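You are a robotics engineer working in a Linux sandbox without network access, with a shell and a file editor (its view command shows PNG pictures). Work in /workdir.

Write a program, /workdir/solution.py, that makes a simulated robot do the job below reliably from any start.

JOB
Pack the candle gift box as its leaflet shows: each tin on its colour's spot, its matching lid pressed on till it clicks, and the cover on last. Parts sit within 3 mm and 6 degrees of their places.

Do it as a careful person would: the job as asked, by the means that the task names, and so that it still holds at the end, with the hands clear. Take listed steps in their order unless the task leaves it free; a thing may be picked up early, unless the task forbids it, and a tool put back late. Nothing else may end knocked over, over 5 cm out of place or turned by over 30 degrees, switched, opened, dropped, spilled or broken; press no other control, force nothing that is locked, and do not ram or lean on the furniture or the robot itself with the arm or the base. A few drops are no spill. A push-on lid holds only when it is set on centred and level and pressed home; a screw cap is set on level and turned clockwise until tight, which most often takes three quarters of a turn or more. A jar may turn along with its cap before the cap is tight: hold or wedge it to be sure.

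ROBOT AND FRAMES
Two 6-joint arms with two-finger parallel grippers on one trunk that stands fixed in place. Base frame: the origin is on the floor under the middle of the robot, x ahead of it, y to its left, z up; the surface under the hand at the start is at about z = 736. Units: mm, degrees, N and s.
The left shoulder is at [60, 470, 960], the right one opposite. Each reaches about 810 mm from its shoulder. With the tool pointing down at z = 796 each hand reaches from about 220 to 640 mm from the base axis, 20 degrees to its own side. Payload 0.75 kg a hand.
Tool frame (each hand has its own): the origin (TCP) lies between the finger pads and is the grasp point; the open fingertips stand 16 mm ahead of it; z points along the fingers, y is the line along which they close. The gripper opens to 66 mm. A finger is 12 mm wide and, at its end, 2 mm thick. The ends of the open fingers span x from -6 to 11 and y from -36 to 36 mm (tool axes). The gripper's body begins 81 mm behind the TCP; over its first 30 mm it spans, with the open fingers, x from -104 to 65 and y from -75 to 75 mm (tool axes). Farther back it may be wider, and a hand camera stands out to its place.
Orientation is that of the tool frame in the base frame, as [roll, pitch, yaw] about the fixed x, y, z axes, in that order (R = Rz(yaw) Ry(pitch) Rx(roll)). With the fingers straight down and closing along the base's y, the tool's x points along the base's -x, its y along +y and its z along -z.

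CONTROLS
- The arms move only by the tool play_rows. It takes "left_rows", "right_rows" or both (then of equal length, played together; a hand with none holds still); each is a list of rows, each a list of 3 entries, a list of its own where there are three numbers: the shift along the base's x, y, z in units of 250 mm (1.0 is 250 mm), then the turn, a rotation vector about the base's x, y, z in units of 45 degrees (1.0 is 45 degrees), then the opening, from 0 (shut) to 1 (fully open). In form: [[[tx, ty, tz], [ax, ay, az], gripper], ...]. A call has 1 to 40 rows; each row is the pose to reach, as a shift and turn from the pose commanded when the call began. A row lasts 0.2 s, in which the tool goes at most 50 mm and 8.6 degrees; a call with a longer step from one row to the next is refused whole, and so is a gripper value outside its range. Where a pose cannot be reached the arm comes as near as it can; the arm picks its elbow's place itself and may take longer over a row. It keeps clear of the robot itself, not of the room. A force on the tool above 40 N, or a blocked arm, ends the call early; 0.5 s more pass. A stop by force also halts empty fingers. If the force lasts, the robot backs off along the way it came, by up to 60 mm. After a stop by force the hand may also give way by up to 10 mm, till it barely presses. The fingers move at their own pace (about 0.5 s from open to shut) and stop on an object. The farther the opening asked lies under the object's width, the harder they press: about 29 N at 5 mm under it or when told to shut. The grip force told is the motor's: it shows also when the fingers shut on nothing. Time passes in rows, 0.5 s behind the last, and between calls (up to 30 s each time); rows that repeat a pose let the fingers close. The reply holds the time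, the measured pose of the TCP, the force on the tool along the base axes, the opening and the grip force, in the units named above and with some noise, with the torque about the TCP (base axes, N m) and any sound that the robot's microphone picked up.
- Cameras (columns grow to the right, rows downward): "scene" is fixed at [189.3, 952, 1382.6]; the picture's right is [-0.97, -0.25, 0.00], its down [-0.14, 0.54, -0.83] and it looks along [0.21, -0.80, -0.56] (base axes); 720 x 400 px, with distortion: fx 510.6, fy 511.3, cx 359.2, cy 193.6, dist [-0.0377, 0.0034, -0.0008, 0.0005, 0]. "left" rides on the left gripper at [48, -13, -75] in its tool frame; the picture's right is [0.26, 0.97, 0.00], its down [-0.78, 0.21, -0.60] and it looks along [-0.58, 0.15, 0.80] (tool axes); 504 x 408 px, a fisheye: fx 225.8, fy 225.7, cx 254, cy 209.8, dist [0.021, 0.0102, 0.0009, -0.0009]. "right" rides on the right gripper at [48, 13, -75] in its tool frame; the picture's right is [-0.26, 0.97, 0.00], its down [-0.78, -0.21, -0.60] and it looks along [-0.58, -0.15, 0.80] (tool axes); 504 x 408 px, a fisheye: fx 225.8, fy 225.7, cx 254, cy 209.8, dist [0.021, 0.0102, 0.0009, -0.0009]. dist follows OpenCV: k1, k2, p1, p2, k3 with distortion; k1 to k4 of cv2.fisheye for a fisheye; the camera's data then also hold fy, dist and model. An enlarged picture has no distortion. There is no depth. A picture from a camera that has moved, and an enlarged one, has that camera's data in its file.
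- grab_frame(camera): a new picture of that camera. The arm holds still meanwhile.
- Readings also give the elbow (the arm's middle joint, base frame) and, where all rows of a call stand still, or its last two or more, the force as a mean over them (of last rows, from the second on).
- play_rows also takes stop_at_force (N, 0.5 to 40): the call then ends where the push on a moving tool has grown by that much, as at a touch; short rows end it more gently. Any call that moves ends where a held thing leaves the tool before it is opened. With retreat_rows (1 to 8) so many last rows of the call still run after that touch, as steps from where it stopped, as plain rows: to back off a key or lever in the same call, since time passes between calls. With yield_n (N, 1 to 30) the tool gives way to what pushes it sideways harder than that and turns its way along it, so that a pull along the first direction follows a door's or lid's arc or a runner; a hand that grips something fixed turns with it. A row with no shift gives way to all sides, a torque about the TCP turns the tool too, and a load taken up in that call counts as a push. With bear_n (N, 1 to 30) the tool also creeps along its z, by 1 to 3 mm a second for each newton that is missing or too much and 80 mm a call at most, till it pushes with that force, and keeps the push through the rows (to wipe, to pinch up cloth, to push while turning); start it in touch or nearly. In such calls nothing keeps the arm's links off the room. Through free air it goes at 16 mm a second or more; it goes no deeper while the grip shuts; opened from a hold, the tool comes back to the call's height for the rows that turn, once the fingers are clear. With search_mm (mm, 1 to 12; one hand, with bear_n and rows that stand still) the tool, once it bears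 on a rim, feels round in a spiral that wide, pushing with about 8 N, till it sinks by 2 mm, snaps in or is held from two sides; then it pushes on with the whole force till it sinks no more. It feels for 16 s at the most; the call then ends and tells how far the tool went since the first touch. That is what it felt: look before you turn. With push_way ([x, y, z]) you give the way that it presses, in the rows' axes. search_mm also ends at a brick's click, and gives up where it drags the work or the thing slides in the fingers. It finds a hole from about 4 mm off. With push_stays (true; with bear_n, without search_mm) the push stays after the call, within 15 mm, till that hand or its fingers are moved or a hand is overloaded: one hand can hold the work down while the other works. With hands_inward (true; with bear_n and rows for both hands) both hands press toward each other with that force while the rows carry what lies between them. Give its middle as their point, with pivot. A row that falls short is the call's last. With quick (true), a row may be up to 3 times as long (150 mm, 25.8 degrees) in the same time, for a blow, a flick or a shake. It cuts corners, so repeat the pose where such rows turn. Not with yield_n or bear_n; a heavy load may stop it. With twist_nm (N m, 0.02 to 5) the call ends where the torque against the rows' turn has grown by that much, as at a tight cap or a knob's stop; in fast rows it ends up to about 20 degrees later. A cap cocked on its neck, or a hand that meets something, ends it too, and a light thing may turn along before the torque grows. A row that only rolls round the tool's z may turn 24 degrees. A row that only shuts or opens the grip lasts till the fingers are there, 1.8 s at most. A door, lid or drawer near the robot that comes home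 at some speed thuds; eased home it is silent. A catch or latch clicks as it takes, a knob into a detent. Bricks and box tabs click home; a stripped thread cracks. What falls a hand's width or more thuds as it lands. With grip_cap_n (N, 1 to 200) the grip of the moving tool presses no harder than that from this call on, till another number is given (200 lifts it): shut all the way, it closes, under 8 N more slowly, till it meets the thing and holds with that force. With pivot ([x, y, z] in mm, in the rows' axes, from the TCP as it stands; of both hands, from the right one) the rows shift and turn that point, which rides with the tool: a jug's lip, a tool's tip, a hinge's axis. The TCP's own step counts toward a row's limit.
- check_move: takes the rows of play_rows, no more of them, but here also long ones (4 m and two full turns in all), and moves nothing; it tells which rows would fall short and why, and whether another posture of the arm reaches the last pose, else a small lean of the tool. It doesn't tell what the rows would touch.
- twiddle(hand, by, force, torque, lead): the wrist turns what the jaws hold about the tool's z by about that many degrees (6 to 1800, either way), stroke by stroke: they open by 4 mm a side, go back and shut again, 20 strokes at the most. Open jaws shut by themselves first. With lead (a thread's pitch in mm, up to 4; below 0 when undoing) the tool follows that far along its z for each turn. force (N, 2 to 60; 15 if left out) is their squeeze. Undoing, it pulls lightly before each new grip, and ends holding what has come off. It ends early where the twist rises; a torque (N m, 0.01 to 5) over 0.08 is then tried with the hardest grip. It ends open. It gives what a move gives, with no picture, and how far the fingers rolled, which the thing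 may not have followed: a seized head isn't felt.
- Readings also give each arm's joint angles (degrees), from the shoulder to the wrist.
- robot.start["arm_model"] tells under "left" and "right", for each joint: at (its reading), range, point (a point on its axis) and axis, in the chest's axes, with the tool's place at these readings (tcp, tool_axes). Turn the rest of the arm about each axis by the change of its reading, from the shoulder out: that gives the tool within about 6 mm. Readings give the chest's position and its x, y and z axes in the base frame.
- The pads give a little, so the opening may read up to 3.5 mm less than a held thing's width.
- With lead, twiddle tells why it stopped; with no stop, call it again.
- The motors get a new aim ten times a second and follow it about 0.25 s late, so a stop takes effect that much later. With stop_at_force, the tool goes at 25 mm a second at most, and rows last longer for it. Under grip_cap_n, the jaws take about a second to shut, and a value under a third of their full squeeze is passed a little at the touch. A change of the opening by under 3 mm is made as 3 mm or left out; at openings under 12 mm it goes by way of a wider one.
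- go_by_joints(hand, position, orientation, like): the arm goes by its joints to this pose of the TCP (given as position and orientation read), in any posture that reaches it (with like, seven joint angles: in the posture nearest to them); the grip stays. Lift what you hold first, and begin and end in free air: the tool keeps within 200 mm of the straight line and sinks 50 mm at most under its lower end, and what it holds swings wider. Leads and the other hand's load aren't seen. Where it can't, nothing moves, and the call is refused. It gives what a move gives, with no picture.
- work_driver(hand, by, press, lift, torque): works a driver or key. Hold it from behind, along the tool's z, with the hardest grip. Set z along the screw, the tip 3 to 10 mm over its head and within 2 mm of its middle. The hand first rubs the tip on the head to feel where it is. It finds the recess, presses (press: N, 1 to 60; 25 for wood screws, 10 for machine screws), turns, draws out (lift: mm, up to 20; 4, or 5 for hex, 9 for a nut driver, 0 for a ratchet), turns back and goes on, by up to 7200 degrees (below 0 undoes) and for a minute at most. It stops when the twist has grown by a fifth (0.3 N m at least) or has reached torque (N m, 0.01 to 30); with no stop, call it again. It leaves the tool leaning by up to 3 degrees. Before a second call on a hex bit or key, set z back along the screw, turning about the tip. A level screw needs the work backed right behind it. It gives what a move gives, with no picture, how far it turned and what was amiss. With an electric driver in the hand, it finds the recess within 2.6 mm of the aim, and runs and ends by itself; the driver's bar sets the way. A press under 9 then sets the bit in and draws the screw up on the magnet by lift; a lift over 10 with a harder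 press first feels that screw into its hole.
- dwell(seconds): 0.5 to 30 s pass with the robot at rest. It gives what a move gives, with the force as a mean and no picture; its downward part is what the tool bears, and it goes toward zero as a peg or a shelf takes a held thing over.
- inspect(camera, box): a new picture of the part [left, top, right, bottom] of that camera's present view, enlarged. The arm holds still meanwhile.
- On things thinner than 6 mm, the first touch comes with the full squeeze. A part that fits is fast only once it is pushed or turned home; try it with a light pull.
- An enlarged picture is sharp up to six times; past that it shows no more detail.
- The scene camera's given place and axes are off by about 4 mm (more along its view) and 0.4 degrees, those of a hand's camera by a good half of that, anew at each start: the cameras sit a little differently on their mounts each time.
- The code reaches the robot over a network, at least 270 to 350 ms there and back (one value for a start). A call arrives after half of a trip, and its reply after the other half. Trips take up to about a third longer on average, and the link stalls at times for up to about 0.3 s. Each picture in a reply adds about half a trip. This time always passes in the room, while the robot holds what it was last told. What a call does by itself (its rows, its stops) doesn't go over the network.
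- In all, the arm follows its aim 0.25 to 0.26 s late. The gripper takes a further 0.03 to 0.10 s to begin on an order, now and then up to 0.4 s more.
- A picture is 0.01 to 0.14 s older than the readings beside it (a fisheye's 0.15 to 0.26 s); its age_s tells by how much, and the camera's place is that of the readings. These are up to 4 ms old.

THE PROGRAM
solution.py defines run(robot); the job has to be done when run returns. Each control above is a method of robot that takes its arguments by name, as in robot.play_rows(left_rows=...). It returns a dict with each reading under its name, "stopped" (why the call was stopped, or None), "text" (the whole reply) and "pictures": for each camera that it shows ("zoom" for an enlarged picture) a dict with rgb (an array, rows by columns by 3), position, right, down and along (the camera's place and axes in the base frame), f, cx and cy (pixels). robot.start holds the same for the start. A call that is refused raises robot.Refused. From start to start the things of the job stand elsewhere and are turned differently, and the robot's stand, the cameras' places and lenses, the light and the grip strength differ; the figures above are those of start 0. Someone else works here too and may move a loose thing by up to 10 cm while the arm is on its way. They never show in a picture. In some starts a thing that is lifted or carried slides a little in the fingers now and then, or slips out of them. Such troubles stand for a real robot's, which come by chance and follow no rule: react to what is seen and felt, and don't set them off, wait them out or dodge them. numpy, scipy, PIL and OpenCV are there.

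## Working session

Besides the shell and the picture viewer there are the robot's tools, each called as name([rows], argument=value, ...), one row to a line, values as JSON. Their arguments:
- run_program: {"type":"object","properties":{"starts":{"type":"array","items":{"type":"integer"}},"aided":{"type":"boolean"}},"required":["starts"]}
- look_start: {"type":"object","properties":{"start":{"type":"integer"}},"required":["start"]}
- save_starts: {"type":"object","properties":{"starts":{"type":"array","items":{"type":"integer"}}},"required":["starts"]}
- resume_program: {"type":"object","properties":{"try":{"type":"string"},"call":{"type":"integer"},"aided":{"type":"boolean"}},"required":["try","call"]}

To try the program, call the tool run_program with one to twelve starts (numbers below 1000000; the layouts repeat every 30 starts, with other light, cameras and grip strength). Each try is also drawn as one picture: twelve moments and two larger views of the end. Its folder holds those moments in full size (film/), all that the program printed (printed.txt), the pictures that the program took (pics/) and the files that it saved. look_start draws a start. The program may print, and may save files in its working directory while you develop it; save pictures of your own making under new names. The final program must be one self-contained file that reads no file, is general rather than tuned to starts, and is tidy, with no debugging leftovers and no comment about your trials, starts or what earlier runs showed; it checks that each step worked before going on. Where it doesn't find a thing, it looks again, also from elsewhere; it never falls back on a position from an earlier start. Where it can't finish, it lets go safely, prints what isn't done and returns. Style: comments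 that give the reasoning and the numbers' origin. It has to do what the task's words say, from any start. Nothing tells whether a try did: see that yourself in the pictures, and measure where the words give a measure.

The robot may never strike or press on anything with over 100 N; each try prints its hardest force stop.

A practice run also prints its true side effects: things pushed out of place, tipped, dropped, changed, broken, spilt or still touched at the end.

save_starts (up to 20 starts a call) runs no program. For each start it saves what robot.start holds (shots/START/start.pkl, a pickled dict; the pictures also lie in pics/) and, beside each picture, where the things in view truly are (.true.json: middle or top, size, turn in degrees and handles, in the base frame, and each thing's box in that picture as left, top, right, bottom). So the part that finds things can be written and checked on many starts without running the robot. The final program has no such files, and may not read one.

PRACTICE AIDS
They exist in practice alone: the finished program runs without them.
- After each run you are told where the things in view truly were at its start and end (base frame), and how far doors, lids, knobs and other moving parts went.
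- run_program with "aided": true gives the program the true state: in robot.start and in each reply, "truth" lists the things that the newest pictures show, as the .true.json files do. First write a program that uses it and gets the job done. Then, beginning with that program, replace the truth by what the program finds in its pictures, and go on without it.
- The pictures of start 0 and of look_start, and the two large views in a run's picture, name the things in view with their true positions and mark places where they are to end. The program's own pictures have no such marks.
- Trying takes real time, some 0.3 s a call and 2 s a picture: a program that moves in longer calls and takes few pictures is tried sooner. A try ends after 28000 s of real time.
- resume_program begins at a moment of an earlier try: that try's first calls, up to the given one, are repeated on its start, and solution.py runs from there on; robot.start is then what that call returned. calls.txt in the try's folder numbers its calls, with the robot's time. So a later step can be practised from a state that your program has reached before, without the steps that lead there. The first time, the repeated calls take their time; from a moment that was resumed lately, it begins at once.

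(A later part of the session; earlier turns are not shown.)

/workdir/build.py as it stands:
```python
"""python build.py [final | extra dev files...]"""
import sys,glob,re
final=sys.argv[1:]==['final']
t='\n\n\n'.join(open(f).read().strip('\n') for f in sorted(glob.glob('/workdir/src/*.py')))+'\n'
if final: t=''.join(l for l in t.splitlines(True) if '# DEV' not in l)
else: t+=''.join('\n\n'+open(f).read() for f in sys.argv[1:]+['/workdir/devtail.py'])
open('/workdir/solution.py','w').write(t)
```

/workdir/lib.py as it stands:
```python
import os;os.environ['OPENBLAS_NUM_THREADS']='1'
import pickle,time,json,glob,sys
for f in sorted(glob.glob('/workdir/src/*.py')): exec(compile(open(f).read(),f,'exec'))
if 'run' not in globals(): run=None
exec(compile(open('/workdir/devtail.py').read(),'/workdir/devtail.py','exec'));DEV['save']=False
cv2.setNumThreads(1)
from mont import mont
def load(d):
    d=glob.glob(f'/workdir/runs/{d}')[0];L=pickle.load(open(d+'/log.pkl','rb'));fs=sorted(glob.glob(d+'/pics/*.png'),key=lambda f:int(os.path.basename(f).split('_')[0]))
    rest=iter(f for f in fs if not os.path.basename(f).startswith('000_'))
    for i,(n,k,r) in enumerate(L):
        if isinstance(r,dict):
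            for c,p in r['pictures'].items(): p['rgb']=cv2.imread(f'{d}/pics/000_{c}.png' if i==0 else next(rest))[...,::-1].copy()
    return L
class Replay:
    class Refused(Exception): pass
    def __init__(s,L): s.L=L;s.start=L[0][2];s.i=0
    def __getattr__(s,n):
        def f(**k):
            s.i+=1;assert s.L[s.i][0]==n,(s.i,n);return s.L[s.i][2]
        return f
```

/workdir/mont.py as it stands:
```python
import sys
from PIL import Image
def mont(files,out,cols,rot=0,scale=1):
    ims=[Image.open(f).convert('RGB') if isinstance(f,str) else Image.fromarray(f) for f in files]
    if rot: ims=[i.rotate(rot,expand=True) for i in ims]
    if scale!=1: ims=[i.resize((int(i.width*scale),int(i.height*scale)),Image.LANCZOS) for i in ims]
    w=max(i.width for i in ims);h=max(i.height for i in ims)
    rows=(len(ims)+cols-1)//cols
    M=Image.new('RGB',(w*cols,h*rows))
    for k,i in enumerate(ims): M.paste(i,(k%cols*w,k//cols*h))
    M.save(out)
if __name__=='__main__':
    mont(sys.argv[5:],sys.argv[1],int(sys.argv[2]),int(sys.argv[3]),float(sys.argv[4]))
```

```bash
cd /workdir && cmp solution.py old/final_v1.py && echo same && wc -l solution.py src/*.py && cat pl.py && cat st.py && ls
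```

```text
same
  2450 solution.py
    33 src/00_head.py
   120 src/10_geom.py
    96 src/20_solids.py
   177 src/30_things.py
   283 src/40_world.py
   320 src/50_arm.py
   182 src/60_sight.py
   293 src/65_scene.py
   352 src/70_plan.py
   356 src/80_job.py
   253 src/90_run.py
  4915 total
"""offline planner test on the true layouts, with random arm errors"""
from lib import *
import multiprocessing as mp
class Still:
    class Refused(Exception): pass
    def __init__(s,st): s.start=st
def setup(n,seed=0,shift=0):
    J=Job(Still(pickle.load(open(f'/workdir/shots/{n}/start.pkl','rb'))));S=J.scene;W=J.world;rg=np.random.default_rng([n,seed])
    tr={}
    for f in glob.glob(f'/workdir/shots/{n}/pics/*.true.json'):
        x=json.load(open(f));x=x['things'] if isinstance(x,dict) else x
        for t in x: tr[tname(t['name']).replace('divider rack','rack')]=t
    f=f'/workdir/tmp/lay{n}.pkl'
    if not os.path.exists(f):
        for h,a in J.arms.items(): S.digest(S.take(a,J.robot.start['pictures'][h]))
        kn=[b for b in S.lids.values() if b.known and b.name in tr];e=np.mean([tr[b.name]['centre'][:2]-b.pose[:2,3] for b in kn],0)
        pickle.dump({b.name:dict(centre=b.pose[:2,3]+e) for b in S.lids.values() if b.known},open(f,'wb'));return setup(n,seed,shift)
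    tr={**pickle.load(open(f,'rb')),**tr};l=tr['long divider'];tr['rack']=dict(centre=apply(flat(*l['centre'],l['yaw']),(0,-36,0)),yaw=l['yaw'])
    B=flat(0,0,0,tr['box']['yaw']);tr.setdefault('blue lid',dict(centre=np.array(tr['pink lid']['centre'][:2])+apply(B,(-85,5,0))[:2]));tr.setdefault('orange lid',dict(centre=(np.array(tr['purple lid']['centre'][:2])+tr['yellow lid']['centre'][:2])/2))
    v,u=np.linalg.eigh(W.cov);W.shift(u@(np.sqrt(np.maximum(v,0))*rg.normal(size=len(v))))
    S.table.local=flat(0,0,tr['box']['foot_top_z'][0]+rg.normal()*3);d=rg.normal(size=2)*shift
    for b in S.things:
        if b.name in tr and b.kind!='divider':
            t=tr[b.name];W.put(b,S.table,standing(b),flat(*(t['centre'][:2]+d),0,0 if b.colour else t['yaw']))
    W.put(S.leaflet,S.table,FIXED,S.box.local@flat(0,100,0,0))
    J.missing=[b.name for b in S.things if not b.known];J.planner.map_table();J.rg=rg
    for a in J.arms.values(): a.q=a.angles_for(J.perch(a))
    return J
def dry(J,out):
    def take(body,move):
        J.last=(body,move.held);T=J.planner.stance(move.arm,body,move.held,body.pose,move.grip.gap)[1];i=J.planner.intrusion(apply(T,hand_points(move.grip.gap)[0]))
        if i or move.cost>14: print('   ',body.name,'intr',round(i),'cost',round(move.cost),'head',round(heading(T)))
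    def set_down(arm,seat,carry=True):
        b,h=J.last;J.world.put(b,seat.parent,seat.play,seat.local);out.append(f"{b.name[:2]+b.kind[0]}:{arm.hand[0]}{(180-tilt_of(h))*np.sign(1e-9-h[0,2]):.0f}")
    def press(arm,lid): arm.clicked=True
    def slide(b,m): J.world.put(b,J.scene.table,FIXED,m.seat.local);out.append(f'Bod:{m.arm.hand[0]}{180-tilt_of(m.held):.0f}@{b.pose[:2,3].round()}{yaw_of(b.pose):.0f}')
    J.slide=slide;J.take,J.set_down,J.press=take,set_down,press;J.scene.look=lambda a:None;J.contents_in_order=lambda:True
def one(a):
    DEV['save']=True;J=setup(*a);out=[];dry(J,out);bad=[];t0=time.process_time()
    while J.to_do() and len(out)<40:
        try: J.advance()
        except Trouble as e:
            b=J.current;bad.append(b.name);J.world.put(b,J.seats[b].parent,FIXED,J.seats[b].local)
            if b.kind=='lid': J.scene.closed(b.parent,b)
    return a,J.missing,bad,round(time.process_time()-t0),len(out),' '.join(out)
if __name__=='__main__':
    with mp.Pool(2) as P:
        for r in P.imap(one,eval(sys.argv[1])):
            if r[2] or len(sys.argv)>2: print(*r[:4 if len(sys.argv)<3 else 6],flush=True)
import json,glob,os,pickle,numpy as np
def truth(n):
    tr={}
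    for f in glob.glob(f'shots/{n}/pics/*.true.json'):
        x=json.load(open(f));x=x['things'] if isinstance(x,dict) else x
        for t in x: tr[t['name']]=t
    return tr
if __name__=='__main__':
    N=sorted(int(d) for d in os.listdir('shots') if d.isdigit());k=0
    for n in N:
        b=truth(n).get('teal gift box');s=pickle.load(open(f'shots/{n}/start.pkl','rb'))
        if not b or b['centre'][1]<100 or b['centre'][1]>240 or abs(b['yaw']+92)>14 or not 410<b['centre'][0]<570:
            k+=1;print(n,n%30,b and ([round(v) for v in b['centre'][:2]],round(b['yaw'])),[round(v) for v in s['left_position']],[round(v) for v in s['right_position']])
    print(k,'of',len(N))
build.py
cal.py
dev.py
devtail.py
ed.py
ev.py
exp_fall.py
exp_uncover.py
fal.py
lib.py
low.py
mb.py
meas.py
mont.py
n.sh
old
ov.py
pics
pl.py
pl2.py
pl3.py
pre.py
rp.py
rp2.py
rr.py
runs
shots
sl.py
solution.py
sq.sh
src
st.py
start0
tmp
tr.py
tt.py
why.py
```

```bash
cd /workdir && cat src/70_plan.py
```

```text
# ---------------------------------------------------------------- planning

PAD = np.array([4.6, 0.0, 12.5])    # the middle of the fingertips' pads (tool axes)
VIEW_HEIGHT = 130.0                 # over the table; twice that of the tallest part
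# Distances and leans at which a spot shows just short of the fingertips, clear of them.
GLANCES = ((20, 0), (70, 15), (130, 30), (210, 40))
# The same for a hand that watches the other from outside of its sweep.
WATCHES = ((250, 40), (250, 30), (250, 20), (310, 40), (310, 28), (370, 40), (450, 42), (540, 44), (640, 46))
# The wrist leans back to reach far, and forward to keep off the robot's stand.
LEANS = (0, 10, 20, 27, 34, 40, 45, 50, 55, 60, -15, -27)
WIDEST_ROLL = 150                   # degrees either way; keeps the last joint off its stop at 175
LET_GO = 7.0                        # mm that the fingers open beyond a thing's width
UPRIGHT = 30                        # degrees of tilt up to which a thing is still taken from above
# Costs of moves. With an upright hand in the open a move costs about 2, with a lean of 45 degrees 10.
EASY, FAIR, HARD = 10, 16, 20
# On the next tables, things up to 115 mm tall stand from about 105 mm beside the kit.
ELBOW_ROOM, NEIGHBOURS_HEIGHT = 87.0, 132.0
# The upper front corner of the plate that the arms stand on, and the size of their feet, as
# check_move tells them, plus 20 mm for the difference between a hand's true and read place.
STAND, FOOT_RADIUS = np.array([190.0, 630.0, 855.0]), 125.0


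class Grip(NamedTuple):
    point: tuple            # of the thing, between the pads
    width: float            # of the thing there
    gap: float              # of the fingers while they come down on it
    force: float = 200      # N; 200 is the full squeeze
    turn: tuple = (0, 0, 0)     # of the hand, from closing along the thing's y (degrees)
    rise: float = 0.05      # mm higher for each degree of lean, as a corner of the tip dips
    leans: tuple = LEANS

    def held(self, lean):
        """Where the thing sits in the tool frame when taken with this lean."""
        axes = rot(radians(self.turn)) @ tool_axes(0, lean)
        return pose(PAD) @ inv(pose(self.point + UP * self.rise * abs(lean), axes))


# Each is taken so high that the fingertips stay above the box's rim when it is in:
# a tin by its neck, the cover by the knot of its bow. The hollow matchbox gets a light grip.
GRIPS = {
    "divider": [Grip((-x, 0, 21.5), 3.0, 24) for x in (0, 20, 37)],
    "tin": [Grip((0, 0, 37.2), 2 * NECK_RADIUS, FULL_GAP)],
    "lid": [Grip((0, 0, 8.0), 2 * LID_RADIUS, FULL_GAP)],
    "candle": [Grip((0, 0, LID_SEAT + 8.0), 2 * LID_RADIUS, 60)],
    "matchbox": [Grip((-x, 0, 36.0), 2 * MATCHBOX_HALF[1], 38, 12) for x in (0, 20)],
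    "cover": [Grip((0, 0, 42.0), 20.0, 42)],
}
WALL_GRIPS = [Grip((0, y, BOX_RIM - 6), 3.0, 20) for y in both(WELL_Y + 1.5)]


def side_grip(point, width, force=200, roll=0, leans=range(-180, 180, 5)):
    return Grip(point, width, min(width + 20, FULL_GAP), force, (roll, 0, 0), 0, leans)


# A thing that has fallen over is taken from any side. A tin may also be taken by its
# ends, so far off its axis that the fingertips stay above the box's rim.
SIDE_GRIPS = {
    "tin": [side_grip((0, 0, 22), 2 * TIN_RADIUS), side_grip((0, 0, 37.2), 2 * NECK_RADIUS)]
    + [side_grip((0, -12 * s, TIN_TOP / 2), TIN_TOP, 12, 90 * s, [0]) for s in both(1)],
    "lid": [side_grip((0, 0, LID_HEIGHT / 2), 2 * LID_RADIUS)],
    "matchbox": [side_grip((0, 0, 21), 2 * MATCHBOX_HALF[1], 12)]
    + [side_grip((0, 0, 21), MATCHBOX_HEIGHT, 12, roll) for roll in both(90)],
}


class Seat(NamedTuple):
    """Where a thing is to go."""
    parent: Body
    local: np.ndarray
    mouth: float = 0.0      # the height over the seat at which the thing begins to enter
    within: float = 3.0     # how well it must be lined up there
    proud: float = 2.5      # how far above the seat it may be found and still be in
    play: np.ndarray = FIXED
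    middle: tuple = None    # where in the box it is to be centred, if nothing guides it there

    @property
    def pose(self):
        return self.parent.pose @ self.local

    def error(self, body, T):
        """How far a pose is off: sideways, in height (mm) and in turn (degrees)."""
        E = inv(self.pose) @ T
        shift = apply(T, body.middle) - apply(self.pose, body.middle)
        return norm(shift[:2]), shift[2], np.hypot(tilt_of(E), 0 if body.colour else wrap(yaw_of(E), 180))

    def takes(self, body, T):
        side, height, turn = self.error(body, T)
        return side < 6 and abs(height) < self.proud + 1 and turn < 7


class Move(NamedTuple):
    """One handling of a thing; without a seat, just a way to hold it."""
    cost: float = np.inf
    arm: Arm = None
    grip: Grip = None
    held: np.ndarray = None
    seat: Seat = None


def skin(corners, step):
    """Points on the edges of a convex solid and on the lines across it."""
    corners = np.asarray(corners, float)
    points = np.vstack([np.linspace(a, b, int(2 * norm(b - a) / step) + 2)
                        for a, b in itertools.combinations(corners, 2)])
    return np.vstack([corners, points[np.unique(points // step, axis=0, return_index=True)[1]]])


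CAMERA_BODY = ((22, 68), (-36, 36), (-115, -66))
HAND_SKIN = np.vstack([skin(list(itertools.product(*part)), 16) for part in (*PALM, CAMERA_BODY)])
FINGER_SKIN = np.vstack([skin(solid.corners, step) for solid, step in zip(finger_solids(1), (4, 10))])


def hand_points(gap):
    """Points on the hand, and the room that each needs: more, the farther from the tips."""
    finger = FINGER_SKIN + (0, gap / 2, 0)
    points = np.vstack([HAND_SKIN, finger, finger * (1, -1, 1)])
    return points, 0.1 * (16 - points[:, 2])


def resting(T):
    """The nearest orientation in which one of a thing's axes is plumb."""
    axis = T[:3, np.abs(T[2, :3]).argmax()]
    turn = np.cross(axis * np.sign(axis[2]), UP)
    return rot(unit(turn) * np.arcsin(norm(turn))) @ T[:3, :3]


def laid(body, spot, axes):
    """The seat of a thing that lies on a spot of the table with these axes."""
    T = pose(matrix=axes) @ pose(-body.middle)
    return spot._replace(local=pose((*spot.local[:2, 3], -apply(T, body.corners)[:, 2].min())) @ T)


class Planner:
    """Chooses tool poses that an arm reaches and that touch nothing."""

    def __init__(self, scene):
        self.scene = scene
        self.frame = np.eye(4)      # of the row of tables: x along the foot of their leaflets, y to the wall
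        self.ends = both(np.inf)    # of this table's share of that row
        self.ground = []            # points that are sure to be on the table

    def mark_ends(self, frame):
        """Whatever lies beyond the things found so far is taken for the neighbours'."""
        kit = np.vstack([apply(inv(frame) @ b.pose, b.corners) for b in self.scene.things if b.known])[:, 0]
        self.frame, self.ends = frame, (kit.min() - ELBOW_ROOM, kit.max() + ELBOW_ROOM)

    def map_table(self):
        """The table's edges are not known, but it must reach at least between the parts."""
        scene = self.scene
        x, y, _ = sum(b.pose[:3, 0] for b in (scene.box, scene.cover, scene.rack, scene.leaflet))
        self.mark_ends(flat(*scene.leaflet.pose[:3, 3], degrees(np.arctan2(y, x))))
        hull = ConvexHull([b.pose[:2, 3] for b in scene.things if b is not scene.leaflet])
        cells = grid(*(np.arange(a, b, 10) for a, b in zip(hull.min_bound - 7, hull.max_bound + 7)), 1)
        self.ground = cells[(cells @ hull.equations.T).max(1) < 8, :2]

    def intrusion(self, points):
        """How deep points lie round the robot's stand, its arms' feet or the neighbours' things."""
        x, y, z = points[:, 0], np.abs(points[:, 1]), points[:, 2]
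        shoulder, (along, _, up) = self.scene.arms["left"].shoulder, apply(inv(self.frame), points).T
        stand = (STAND - np.c_[x, y, z]).min(1)
        foot = np.minimum(FOOT_RADIUS - np.hypot(x - shoulder[0], y - shoulder[1]), shoulder[2] - z)
        beside = np.minimum(np.maximum(self.ends[0] - along, along - self.ends[1]), NEIGHBOURS_HEIGHT - up)
        return max(0, stand.max(), foot.max(), beside.max())

    def room(self, points, needs, ignore=()):
        """The least room that these points have to spare from the table and the things."""
        needs = needs + np.zeros(len(points))
        least = (points[:, 2] - self.scene.table.local[2, 3] - needs).min()
        for body in self.scene.things:
            if body.known and body not in ignore:
                local = apply(inv(body.pose), points)
                near = body.bounds.distance(local) - needs < least
                if near.any():
                    least = min(least, *((s.distance(local[near]) - needs[near]).min() for s in body.solids))
        return least

    def pinches_only(self, body, held, tool, gap):
        """Whether the fingertips have nothing between them but this thing."""
        points = np.vstack([grid((0, 9), np.arange(-gap / 2, gap / 2), z) for z in (15, 8)])
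        beside = np.min([solid.distance(apply(inv(held), points)) for solid in body.solids], 0) > 0
        return self.room(apply(tool, points[beside]), 0, [body]) > -0.8

    def stance(self, arm, body, held, place, gap, margins=(1, 0.5)):
        """The best (cost, tool pose) for a thing, held so, to be at a place.

        The margin in room and reach lets a plan survive small changes; less than 1 costs extra.
        """
        points, needs = hand_points(gap)
        upper = points[:, 2] < 0
        # A round thing may be held from any side; the first is where the fingers close level.
        turns = degrees(np.arctan2(place[2, 1], place[2, 0] + 1e-6)) + np.arange(0, 360, 15)
        # Closing fingers swivel the cover on the table, so at a pinch they may come at it askew.
        skews = (0, -14, 14) if body.kind == "cover" and np.allclose(place, body.pose) else [0]
        options = []
        for turn, skew in itertools.product(turns if body.colour else (0, 180), skews):
            tool = place @ flat(0, 0, 0, turn + skew) @ inv(held)
            lean = 180 - tilt_of(tool)
            if lean < 66 and arm.stretch(tool) < REACH[1] and abs(arm.swivels(tool)[1]) < WIDEST_ROLL:
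                # An upright hand that faces away from its shoulder is steadiest, a stretched arm least.
                cost = ((wrap(heading(tool) - arm.bearing(tool[:3, 3])) / 90) ** 2 + (6 * tool[2, 1]) ** 2
                        + (lean / 31) ** 2 + max(0, lean - 34) / 4 + (max(0, arm.stretch(tool) - 550) / 35) ** 2)
                options.append((cost + abs(skew) / 2, tool))
        best = (np.inf, None)
        for cost, tool in sorted(options, key=lambda option: option[0]):
            if cost < best[0] and abs(tool[2, 1]) < 0.55:
                placed = apply(tool, points)
                tips, rest = (self.room(placed[part], needs[part], [body]) for part in (~upper, upper))
                cost += max(0, 2.5 - tips) + max(0, 8 - rest) / 4 + self.intrusion(placed)
                for margin in margins:
                    if (cost + 10 * (1 - margin) < best[0] and min(tips, rest - 2) > 3 * margin - 4
                            and self.pinches_only(body, held, tool, gap)
                            and all(arm.reaches(raised(tool, h), 10 * margin) for h in (0, 55))):
                        best = (cost + 10 * (1 - margin), tool)
        return best

    def holds(self, body, place, grips=None, taking=True):
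        """All ways to hold a thing at a place, the best first."""
        found = []
        for grip, lean in ((g, lean) for g in grips or GRIPS[body.kind] for lean in g.leans):
            held, gap = grip.held(lean), grip.gap if taking else grip.width + LET_GO
            if min(solid.distance(apply(inv(held), HAND_SKIN)).min() for solid in body.solids) > 6:
                # A grip off the middle sags, and a camera that leans forward sees little.
                extra = abs(grip.point[0]) / 15 + 3 * (grip.leans is LEANS and lean < 0)
                found += [Move(extra + self.stance(arm, body, held, place, gap)[0], arm, grip, held)
                          for arm in self.scene.arms.values()]
        return sorted((hold for hold in found if hold.cost < np.inf), key=lambda hold: hold.cost)

    def join(self, body, holds, seat):
        """The best move that one of these holds also allows at a seat."""
        best = Move()
        for hold in holds:
            if hold.cost < best.cost:
                gap = hold.grip.gap if seat.parent is self.scene.table else hold.grip.width + LET_GO
                cost = hold.cost + self.stance(hold.arm, body, hold.held, seat.pose, gap)[0]
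                if cost < best.cost:
                    best = hold._replace(cost=cost, seat=seat)
        return best

    def free_seats(self, body, near):
        """Seats on the table with room for a thing and the fingers, those nearest to some arms first."""
        table = self.scene.table
        others = [b for b in self.scene.things if b.known and b is not body and b.parent is table]
        (x, y, _), yaw = body.high, yaw_of(body.pose)
        spine = apply(flat(0, 0, table.local[2, 3], yaw), grid(np.linspace(y - x, x - y, 5), [0], 7))
        points = (np.pad(self.ground, ((0, 0), (0, 1)))[:, None] + spine).reshape(-1, 3)
        room = np.min([(b.solids[0] if b.colour and tilt_of(b.pose) < 5 else b.bounds).distance(
            apply(inv(b.pose), points)) for b in others], 0).reshape(-1, 5).min(1)
        cells = self.ground[room > (y + 10 if body.colour else 1.4 * y + 10)]
        while len(cells):
            cell = cells[np.max([norm(cells - arm.shoulder[:2], axis=1) for arm in near], 0).argmin()]
            yield Seat(table, flat(*cell, 0, yaw))
            cells = cells[norm(cells - cell, axis=1) > 25]

    def deliver(self, body, seat, stops):
        """The move that takes a thing to its seat, or to a stop from where it can be taken on."""
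        holds = self.holds(body, body.pose)
        best = self.join(body, holds, seat)
        # Passing a thing on is a second handling, so it must be well worth it.
        if holds and best.cost > 6:
            onward = self.holds(body, seat.pose, taking=False)
            for tried, stop in enumerate(stops):
                if tried >= (10 if best.cost < HARD else 60):
                    break
                move = self.join(body, holds, stop)
                if move.cost + 2 < best.cost:
                    move = move._replace(cost=move.cost + 2 + self.join(body, onward, stop).cost)
                    best = min(best, move, key=lambda each: each.cost)
        return best

    def righting(self, body, place, moves, limit, spots=None):
        """The first of so many moves that stand a fallen thing up.

        One move swings the hand from leaning one way to leaning the other, which tips the
        thing by a quarter turn. It may first have to be laid so that this is enough, and
        before that be brought, as it lies, to where the hand has room to lean.
        """
        holds = [hold for hold in self.holds(body, place, SIDE_GRIPS[body.kind]) if hold.cost < limit]
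        near = [arm for arm in self.scene.arms.values() if holds and arm is holds[0].arm]
        rests = {1: [np.eye(3)], 2: [rot((0, a, 0)) for a in both(np.pi / 2)], 3: [resting(place)]}[moves]
        for spot in holds and (spots or itertools.islice(self.free_seats(body, near), 0, 60, 3)):
            for rest, yaw in itertools.product(rests, [0] if moves == 1 and body.colour else range(0, 360, 45)):
                seat = laid(body, spot, rot(UP * radians(yaw)) @ rest)
                move = self.join(body, holds, seat)
                if move.cost < limit and (moves == 1 or self.righting(body, seat.pose, moves - 1, limit, [spot]).arm):
                    return move
        return Move()

    def clearing(self, body):
        """The move that stands a fallen thing on the table, or is the first step to that."""
        holds = self.holds(body, body.pose) if tilt_of(body.pose) < UPRIGHT else []
        seats = itertools.islice(self.free_seats(body, self.scene.arms.values()), 30)
        plain = sorted((self.join(body, holds, seat) for seat in seats), key=lambda move: move.cost)
        rightings = (self.righting(body, body.pose, moves, limit)
                     for limit in (FAIR, 2 * HARD) for moves in (1, 2, 3) if body.kind in SIDE_GRIPS)
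        return next((move for move in itertools.chain(plain, rightings) if move.arm), Move())

    def viewpoint(self, arm, point, distance, lean, turn=0):
        """A tool pose that faces a point on the table from a distance, or None."""
        yaw = arm.bearing(point) + turn
        height = self.scene.table.local[2, 3] + VIEW_HEIGHT + 0.2 * max(0, distance - 280)
        tool = pose(apply(flat(*point[:2], height, yaw), (-distance, 0, 0)), tool_axes(yaw, lean))
        points, needs = hand_points(FULL_GAP)
        for tool in (raised(tool, lift) for lift in (0, 25, 50, 75)):
            placed = apply(tool, points)
            _, back, up = apply(inv(self.frame), placed).T
            before_leaflets = (back < up * np.tan(SHEET_LEAN) - 20).all()
            if (before_leaflets and abs(arm.swivels(tool)[1]) < WIDEST_ROLL and not self.intrusion(placed - 20 * UP)
                    and arm.reaches(tool, 10) and self.room(placed, needs) > 20):
                return tool
        return None

    def varied_views(self, arm, spots, count):
        """Views of some spots that differ in every joint, which is what tells the joints' errors apart."""
        tools = []
        for distance, lean in GLANCES + WATCHES:
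            if distance < 150 or len(tools) < 4 * count:    # far views only for want of near ones
                views = (self.viewpoint(arm, spot, distance, lean, turn)
                         for spot in spots for turn in range(-60, 61, 15))
                tools += [tool for tool in views if tool is not None]
        angles = np.array([arm.q] + [arm.angles_for(tool) for tool in tools])
        angles /= angles.std(0) + radians(5)
        chosen = [0]
        for _ in range(min(count, len(tools))):
            chosen.append(norm(angles[:, None] - angles[chosen], axis=2).min(1).argmax())
        return sorted((tools[i - 1] for i in chosen[1:]), key=heading)

    def route(self, arm, goal):
        """Poses that lead up, across and down to a goal, no higher than need be."""
        points, needs = hand_points(arm.gap)
        if arm.held:
            load = apply(arm.held.local, skin(arm.held.bounds.corners, 12))
            points, needs = np.vstack([points, load]), np.r_[needs, np.zeros(len(load))]
        start = arm.pose
        level = min(start[2, 3], goal[2, 3])

        def clear(T):
            placed = apply(T, points)
            return self.room(placed, needs, [arm.held]) > 14 and not self.intrusion(placed)

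        marginal = None     # a way that is clear, though at the edge of the arm's reach
        for back, lift in sorted(itertools.product((0, 50, 100), range(0, 250, 15)), key=sum):
            ends = [raised(T, max(0, level + lift - T[2, 3])) for T in (start, goal)]
            vias = [ends[0]] + [pose(-back * self.frame[:3, 1]) @ T for T in ends if back] + [ends[1]]
            way = [ends[0]] + [T for a, b in zip(vias, vias[1:]) for T in arm.line(a, b, 25)]
            if all(map(clear, way)):
                route = [T for T in vias if not (np.allclose(T, start) or np.allclose(T, goal))] + [goal]
                if all(map(arm.reaches, way)):
                    return route
                marginal = marginal or route
        if not marginal:
            raise Trouble(f"the {arm.hand} arm has no clear way to {goal[:3, 3].round()}")
        return marginal
```

```bash
cd /workdir && cat src/90_run.py
```

```text
# ---------------------------------------------------------------- the job

TURNS = 12          # actions spent on one part before the job is given up
CENTRED = 2.0       # mm; leaves a millimetre of the allowed three for the cameras' error
# Shifts and turns of the box, well short of the 5 cm and 30 degrees by which a thing may end out of place.
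DRAWS = list(itertools.product([(0, 0, 0), *ring(18, 0, 8), *ring(36, 0, 12)], (0, -11, 11, -21, 21)))


class Job(Hands):
    """Works through the leaflet, always at the first step that is not seen to be done."""

    def __init__(self, robot):
        super().__init__(robot)
        scene, box, depth = self.scene, self.scene.box, BOX_RIM - BOX_FLOOR
        places = [flat(WELL_MIDDLE, 0, BOX_FLOOR)] + [flat(x, 0, BOX_FLOOR, 90) for x in CROSSINGS]
        # How well each is lined up is about half of its clearance.
        self.seats = {d: Seat(box, T, depth, 0.8, play=spread(0.5, 0.3, 0, 0.6, 0, 0.15))
                      for d, T in zip(scene.dividers, places)}
        for c, tin in scene.tins.items():
            self.seats[tin] = Seat(box, flat(*SPOTS[c], BOX_FLOOR), depth, 1.1,
                                   play=spread(1.2, 1.2, 0, 0, 0, 0), middle=SPOTS[c])
        for c, lid in scene.lids.items():
            # An unpressed lid rests 1.5 mm high.
            self.seats[lid] = Seat(scene.tins[c], flat(0, 0, LID_SEAT + 1.5), TIN_TOP - LID_SEAT, 0.9, 4.0,
                                   middle=SPOTS[c])
        pocket = (np.mean(POCKET_X), 0)
        self.seats[scene.matchbox] = Seat(box, flat(*pocket, BOX_FLOOR, 90), depth, 1.1,
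                                          play=spread(1.5, 1, 0, 0, 0, 0.8), middle=pocket)
        # The box's walls centre the cover. It rests on the lids, so shifting it would drag the tins.
        self.seats[scene.cover] = Seat(box, flat(0, 0, COVER_SEAT), 32, 1.0, play=spread(0.8, 0.8, 0, 0, 0, 0.5))
        self.current = None     # the part that is being worked on
        self.box_home = None    # where the box stood before it was first drawn
        self.turns = dict.fromkeys([*self.seats, None], 0)
        self.centrings, self.draws = dict.fromkeys(self.seats, 0), dict.fromkeys(self.seats, 0)

    def is_in(self, body):
        seat = self.seats[body]
        return body.parent is seat.parent and seat.error(body, body.pose)[0] < PITCH / 2

    def is_askew(self, body):
        """Neither in a seat nor standing on the table."""
        return body.parent is self.scene.table and (tilt_of(body.local) > 1 or body.local[2, 3] > 1)

    def is_done(self, body):
        if body.kind == "lid":
            return body not in self.scene.things
        seat, allowed = self.seats[body], CENTRED if self.centrings[body] < 2 else 3.0
        return self.is_in(body) and (not seat.middle or seat.error(body, body.pose)[0] < allowed)

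    def to_do(self):
        """The contents are checked before the cover goes on; after that they are hidden."""
        return [] if self.is_in(self.scene.cover) else [body for body in self.seats if not self.is_done(body)]

    def take_stock(self):
        """Find whatever is missing. A part that lies in its seat belongs to it."""
        scene = self.scene
        # What has fallen comes first, as it may hide other things; a fallen cover can hide them all.
        for body in sorted(scene.things, key=lambda b: not b.upset):
            if not body.known or body.upset or body.astray and not self.is_askew(scene.cover):
                self.find(body, self.seats.get(body))
        for body, seat in self.seats.items():
            if body.parent is scene.table and seat.takes(body, body.pose):
                E = inv(seat.pose) @ body.pose
                self.world.put(body, seat.parent, seat.play, seat.local @ flat(*E[:2, 3] * bool(seat.middle)))
                if seat.parent is scene.box:
                    scene.packed(body)

    def plan(self, body):
        """The next move toward its seat for a part that is about upright."""
        if tilt_of(body.pose) > UPRIGHT:
            return Move()
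        stops = self.planner.free_seats(body, self.arms.values())
        if body.kind == "divider":  # it stands only in a slot, so it is passed on by the slot of its twin
            stops = [self.seats[d] for d in self.scene.dividers if d.solids is body.solids and not self.is_in(d)]
        return self.planner.deliver(body, self.seats[body], stops)

    def choose(self, bodies):
        """Tins may go in in any order, and so may lids: one that is hard to get at waits,
        since the others may be in its way."""
        best = (bodies[0], Move())
        for body in bodies:
            move = self.plan(body)
            note('PLAN', body.name, move.cost, move.arm and (move.arm.hand, round(180 - tilt_of(move.held)), move.seat.parent.name, move.seat.pose[:2, 3], round(tilt_of(move.seat.pose))))  # DEV
            if move.cost < EASY:
                return body, move
            if move.cost < best[1].cost:
                best = (body, move)
        return best

    def bring(self, body, move):
        if not move.arm:
            body.astray, body.upset = True, body.parent is self.scene.table
            raise Trouble(f"no arm can bring the {body.name} to its place")
        note('MOVE', body.name, move.cost, move.seat.parent.name, round(tilt_of(move.seat.pose)))  # DEV
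        self.take(body, move)
        move.arm.clicked = False
        self.set_down(move.arm, move.seat)
        if body.kind == "lid" and self.is_in(body):
            self.close(move.arm, body)

    def close(self, arm, lid):
        """Press a lid home. The click counts, even if the move then goes wrong."""
        tin = lid.parent
        try:
            self.press(arm, lid)
        finally:
            if arm.clicked:
                self.scene.closed(tin, lid)
        self.world.loosen(tin, tin.play)
        self.scene.look(arm)
        note('closed', self.scene.report.get(tin), np.array(self.seats[tin].error(tin, tin.pose)))  # DEV
        if not arm.clicked:
            raise Trouble(f"the {lid.name} did not click")

    def centre(self, body):
        """Shift a part to the middle of its compartment without taking it out."""
        seat = self.seats[body]._replace(mouth=0, within=0.8)
        note('CENTRE', body.name, seat.error(body, body.pose)[0])  # DEV
        self.centrings[body] += 1
        move = self.planner.deliver(body, seat, [])
        if not move.arm:
            raise Trouble(f"no hand gets at the {body.name}")
        self.take(body, move)
        self.set_down(move.arm, seat, carry=False)

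    def draw_box(self, body, cost):
        """Draw the box nearer, or round, if that makes a hard move much easier; tells if it did."""
        scene, planner, box = self.scene, self.planner, self.scene.box
        # Round things go in from any side, and nothing helps a thing that no hand gets at.
        if cost < HARD or body.colour or self.draws[body] >= 2 or not planner.holds(body, body.pose):
            return False
        self.draws[body] += 1
        contents, start = [b for b in scene.things if box in b.lineage()], box.local
        home = start if self.box_home is None else self.box_home
        holds, best = planner.holds(box, box.pose, WALL_GRIPS), Move(cost - 6)
        for shift, turn in DRAWS:
            seat = Seat(scene.table, flat(*home[:3, 3] + shift, yaw_of(home) + turn))
            if planner.room(apply(seat.pose, skin(grid(*map(both, BOX_HALF), 10), 8)), 5, contents) > 0:
                box.local = seat.local
                cost = self.plan(body).cost + abs(turn) / 10
                box.local = start
                if cost < best.cost and (move := planner.join(box, holds, seat)).arm:
                    best = move._replace(cost=cost)
        if best.arm:
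            note('DRAW', body.name, tw(twist_to(start, best.seat.local)), best.cost)  # DEV
            self.box_home = home
            self.slide(box, best)
        return bool(best.arm)

    def contents_in_order(self):
        """The last chance to see the contents, before the cover hides them."""
        for body in self.scene.things:
            if body.parent is self.scene.box:
                self.world.loosen(body, 0.5 * body.play)
        for turn in (25, -25):
            self.glance(self.scene.box.pose[:3, 3], turn)
        self.take_stock()
        return self.to_do() == [self.scene.cover]

    def advance(self):
        """Do one action toward the first step that is not done."""
        # What has fallen is first stood on the table, so that what it fell on can be checked.
        for body in filter(self.is_askew, self.to_do()):
            self.current, move = body, self.planner.clearing(body)
            if move.arm:
                self.bring(body, move)
                return
        self.current = body = self.to_do()[0]
        # The tins leave the fingers no room at the box's wall, so it is placed for the cover before them.
        if body.kind == "tin" and not any(map(self.is_in, self.scene.tins.values())):
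            if self.draw_box(self.scene.cover, self.plan(self.scene.cover).cost):
                return
        if self.is_in(body) and body.kind != "lid":
            self.centre(body)
        elif body is not self.scene.cover or self.contents_in_order():
            rest = [b for b in self.to_do()[1:] if b.colour and b.kind == body.kind and not self.is_in(b)]
            self.current, move = self.choose([body] + rest)
            if not self.draw_box(self.current, move.cost):
                self.bring(self.current, move)

    def spare_seat(self, arm):
        """Somewhere to put a held thing aside, the way up that it is held."""
        scene, body = self.scene, arm.held
        if body.kind == "divider":
            return Seat(scene.rack, flat(0, RACK_SLOTS[scene.dividers.index(body)], RACK_FLOOR), 9, 0.8, play=IN_RACK)
        for seat in self.planner.free_seats(body, self.arms.values()):
            if tilt_of(body.pose) > 45:
                seat = laid(body, seat, resting(body.pose))
            if self.planner.stance(arm, body, body.local, seat.pose, FULL_GAP)[0] < FAIR:
                return seat
        raise Trouble(f"there is no room for the {body.name}")

    def recover(self, last_resort):
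        """Get both hands empty and into free air."""
        for arm in self.arms.values():
            if arm.held and not arm.holds():
                self.unseat(arm.held)
                arm.held = None
            if not arm.held and arm.opening == 0:
                arm.grip(arm.gap + LET_GO + 2, grip_cap_n=200)
            if arm.stopped or arm.pose[2, 3] < self.scene.table.local[2, 3] + BOW_TOP:
                arm.back_off(35)
        for arm in self.arms.values():
            if arm.held and last_resort:
                self.put_by(arm)
            elif arm.held:
                self.set_down(arm, self.spare_seat(arm))

    def work(self):
        self.survey()
        setbacks = 0    # in a row, without the hands coming free in between
        while True:
            self.current = None
            try:
                if setbacks:
                    self.recover(setbacks > 2)
                setbacks = 0
                self.take_stock()
                if not len(self.planner.ground):
                    self.planner.map_table()
                    self.scene.leaflet.worth = 0
                if not self.to_do():
                    return
                self.advance()
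            except Trouble as trouble:
                note('TROUBLE', trouble)  # DEV
                print(f"Setback: {trouble}")
                setbacks += 1
            self.turns[self.current] += 1
            if self.turns[self.current] >= TURNS:
                return

    def finish(self):
        for attempt in range(3):
            try:
                self.recover(attempt > 0)
                for arm in self.arms.values():
                    self.park(arm)
                break
            except Trouble as trouble:
                print(f"Setback while clearing the hands: {trouble}")
        left = self.to_do()
        print("Not done: " + ", ".join(body.name for body in left) if left else "The gift box is packed.")


def run(robot):
    job = Job(robot)
    try:
        job.work()
    except Exception as error:      # whatever it is, the hands must still let go
        note(traceback.format_exc())  # DEV
        print(f"The job was broken off: {error!r}")
    job.finish()
```

```bash
cd /workdir && cat lib.py | head -30; python build.py; timeout 550 python pl.py '[(50,0,0),(80,0,0)]' v; cp old/final_v1.py solution.py
```

```text
import os;os.environ['OPENBLAS_NUM_THREADS']='1'
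import pickle,time,json,glob,sys
for f in sorted(glob.glob('/workdir/src/*.py')): exec(compile(open(f).read(),f,'exec'))
if 'run' not in globals(): run=None
exec(compile(open('/workdir/devtail.py').read(),'/workdir/devtail.py','exec'));DEV['save']=False
cv2.setNumThreads(1)
from mont import mont
def load(d):
    d=glob.glob(f'/workdir/runs/{d}')[0];L=pickle.load(open(d+'/log.pkl','rb'));fs=sorted(glob.glob(d+'/pics/*.png'),key=lambda f:int(os.path.basename(f).split('_')[0]))
    rest=iter(f for f in fs if not os.path.basename(f).startswith('000_'))
    for i,(n,k,r) in enumerate(L):
        if isinstance(r,dict):
            for c,p in r['pictures'].items(): p['rgb']=cv2.imread(f'{d}/pics/000_{c}.png' if i==0 else next(rest))[...,::-1].copy()
    return L
class Replay:
    class Refused(Exception): pass
    def __init__(s,L): s.L=L;s.start=L[0][2];s.i=0
    def __getattr__(s,n):
        def f(**k):
            s.i+=1;assert s.L[s.i][0]==n,(s.i,n);return s.L[s.i][2]
        return f
(50, 0, 0) [] ['long divider', 'first short divider', 'second short divider', 'cover'] 7 13 ort:r10 blt:r20 grt:r34 yet:r20 pit:r27 put:r40 orl:r10 bll:r20 grl:r34 yel:r20 pil:r27 pul:r40 mam:r20
(80, 0, 0) [] ['long divider', 'first short divider', 'second short divider', 'cover'] 7 13 ort:r10 blt:r20 grt:r34 yet:r20 pit:r27 put:r40 orl:r10 bll:r20 grl:r34 yel:r20 pil:r27 pul:r40 mam:r20
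    purple lid intr 0 cost 14 head -30
    purple lid intr 0 cost 14 head -30
```

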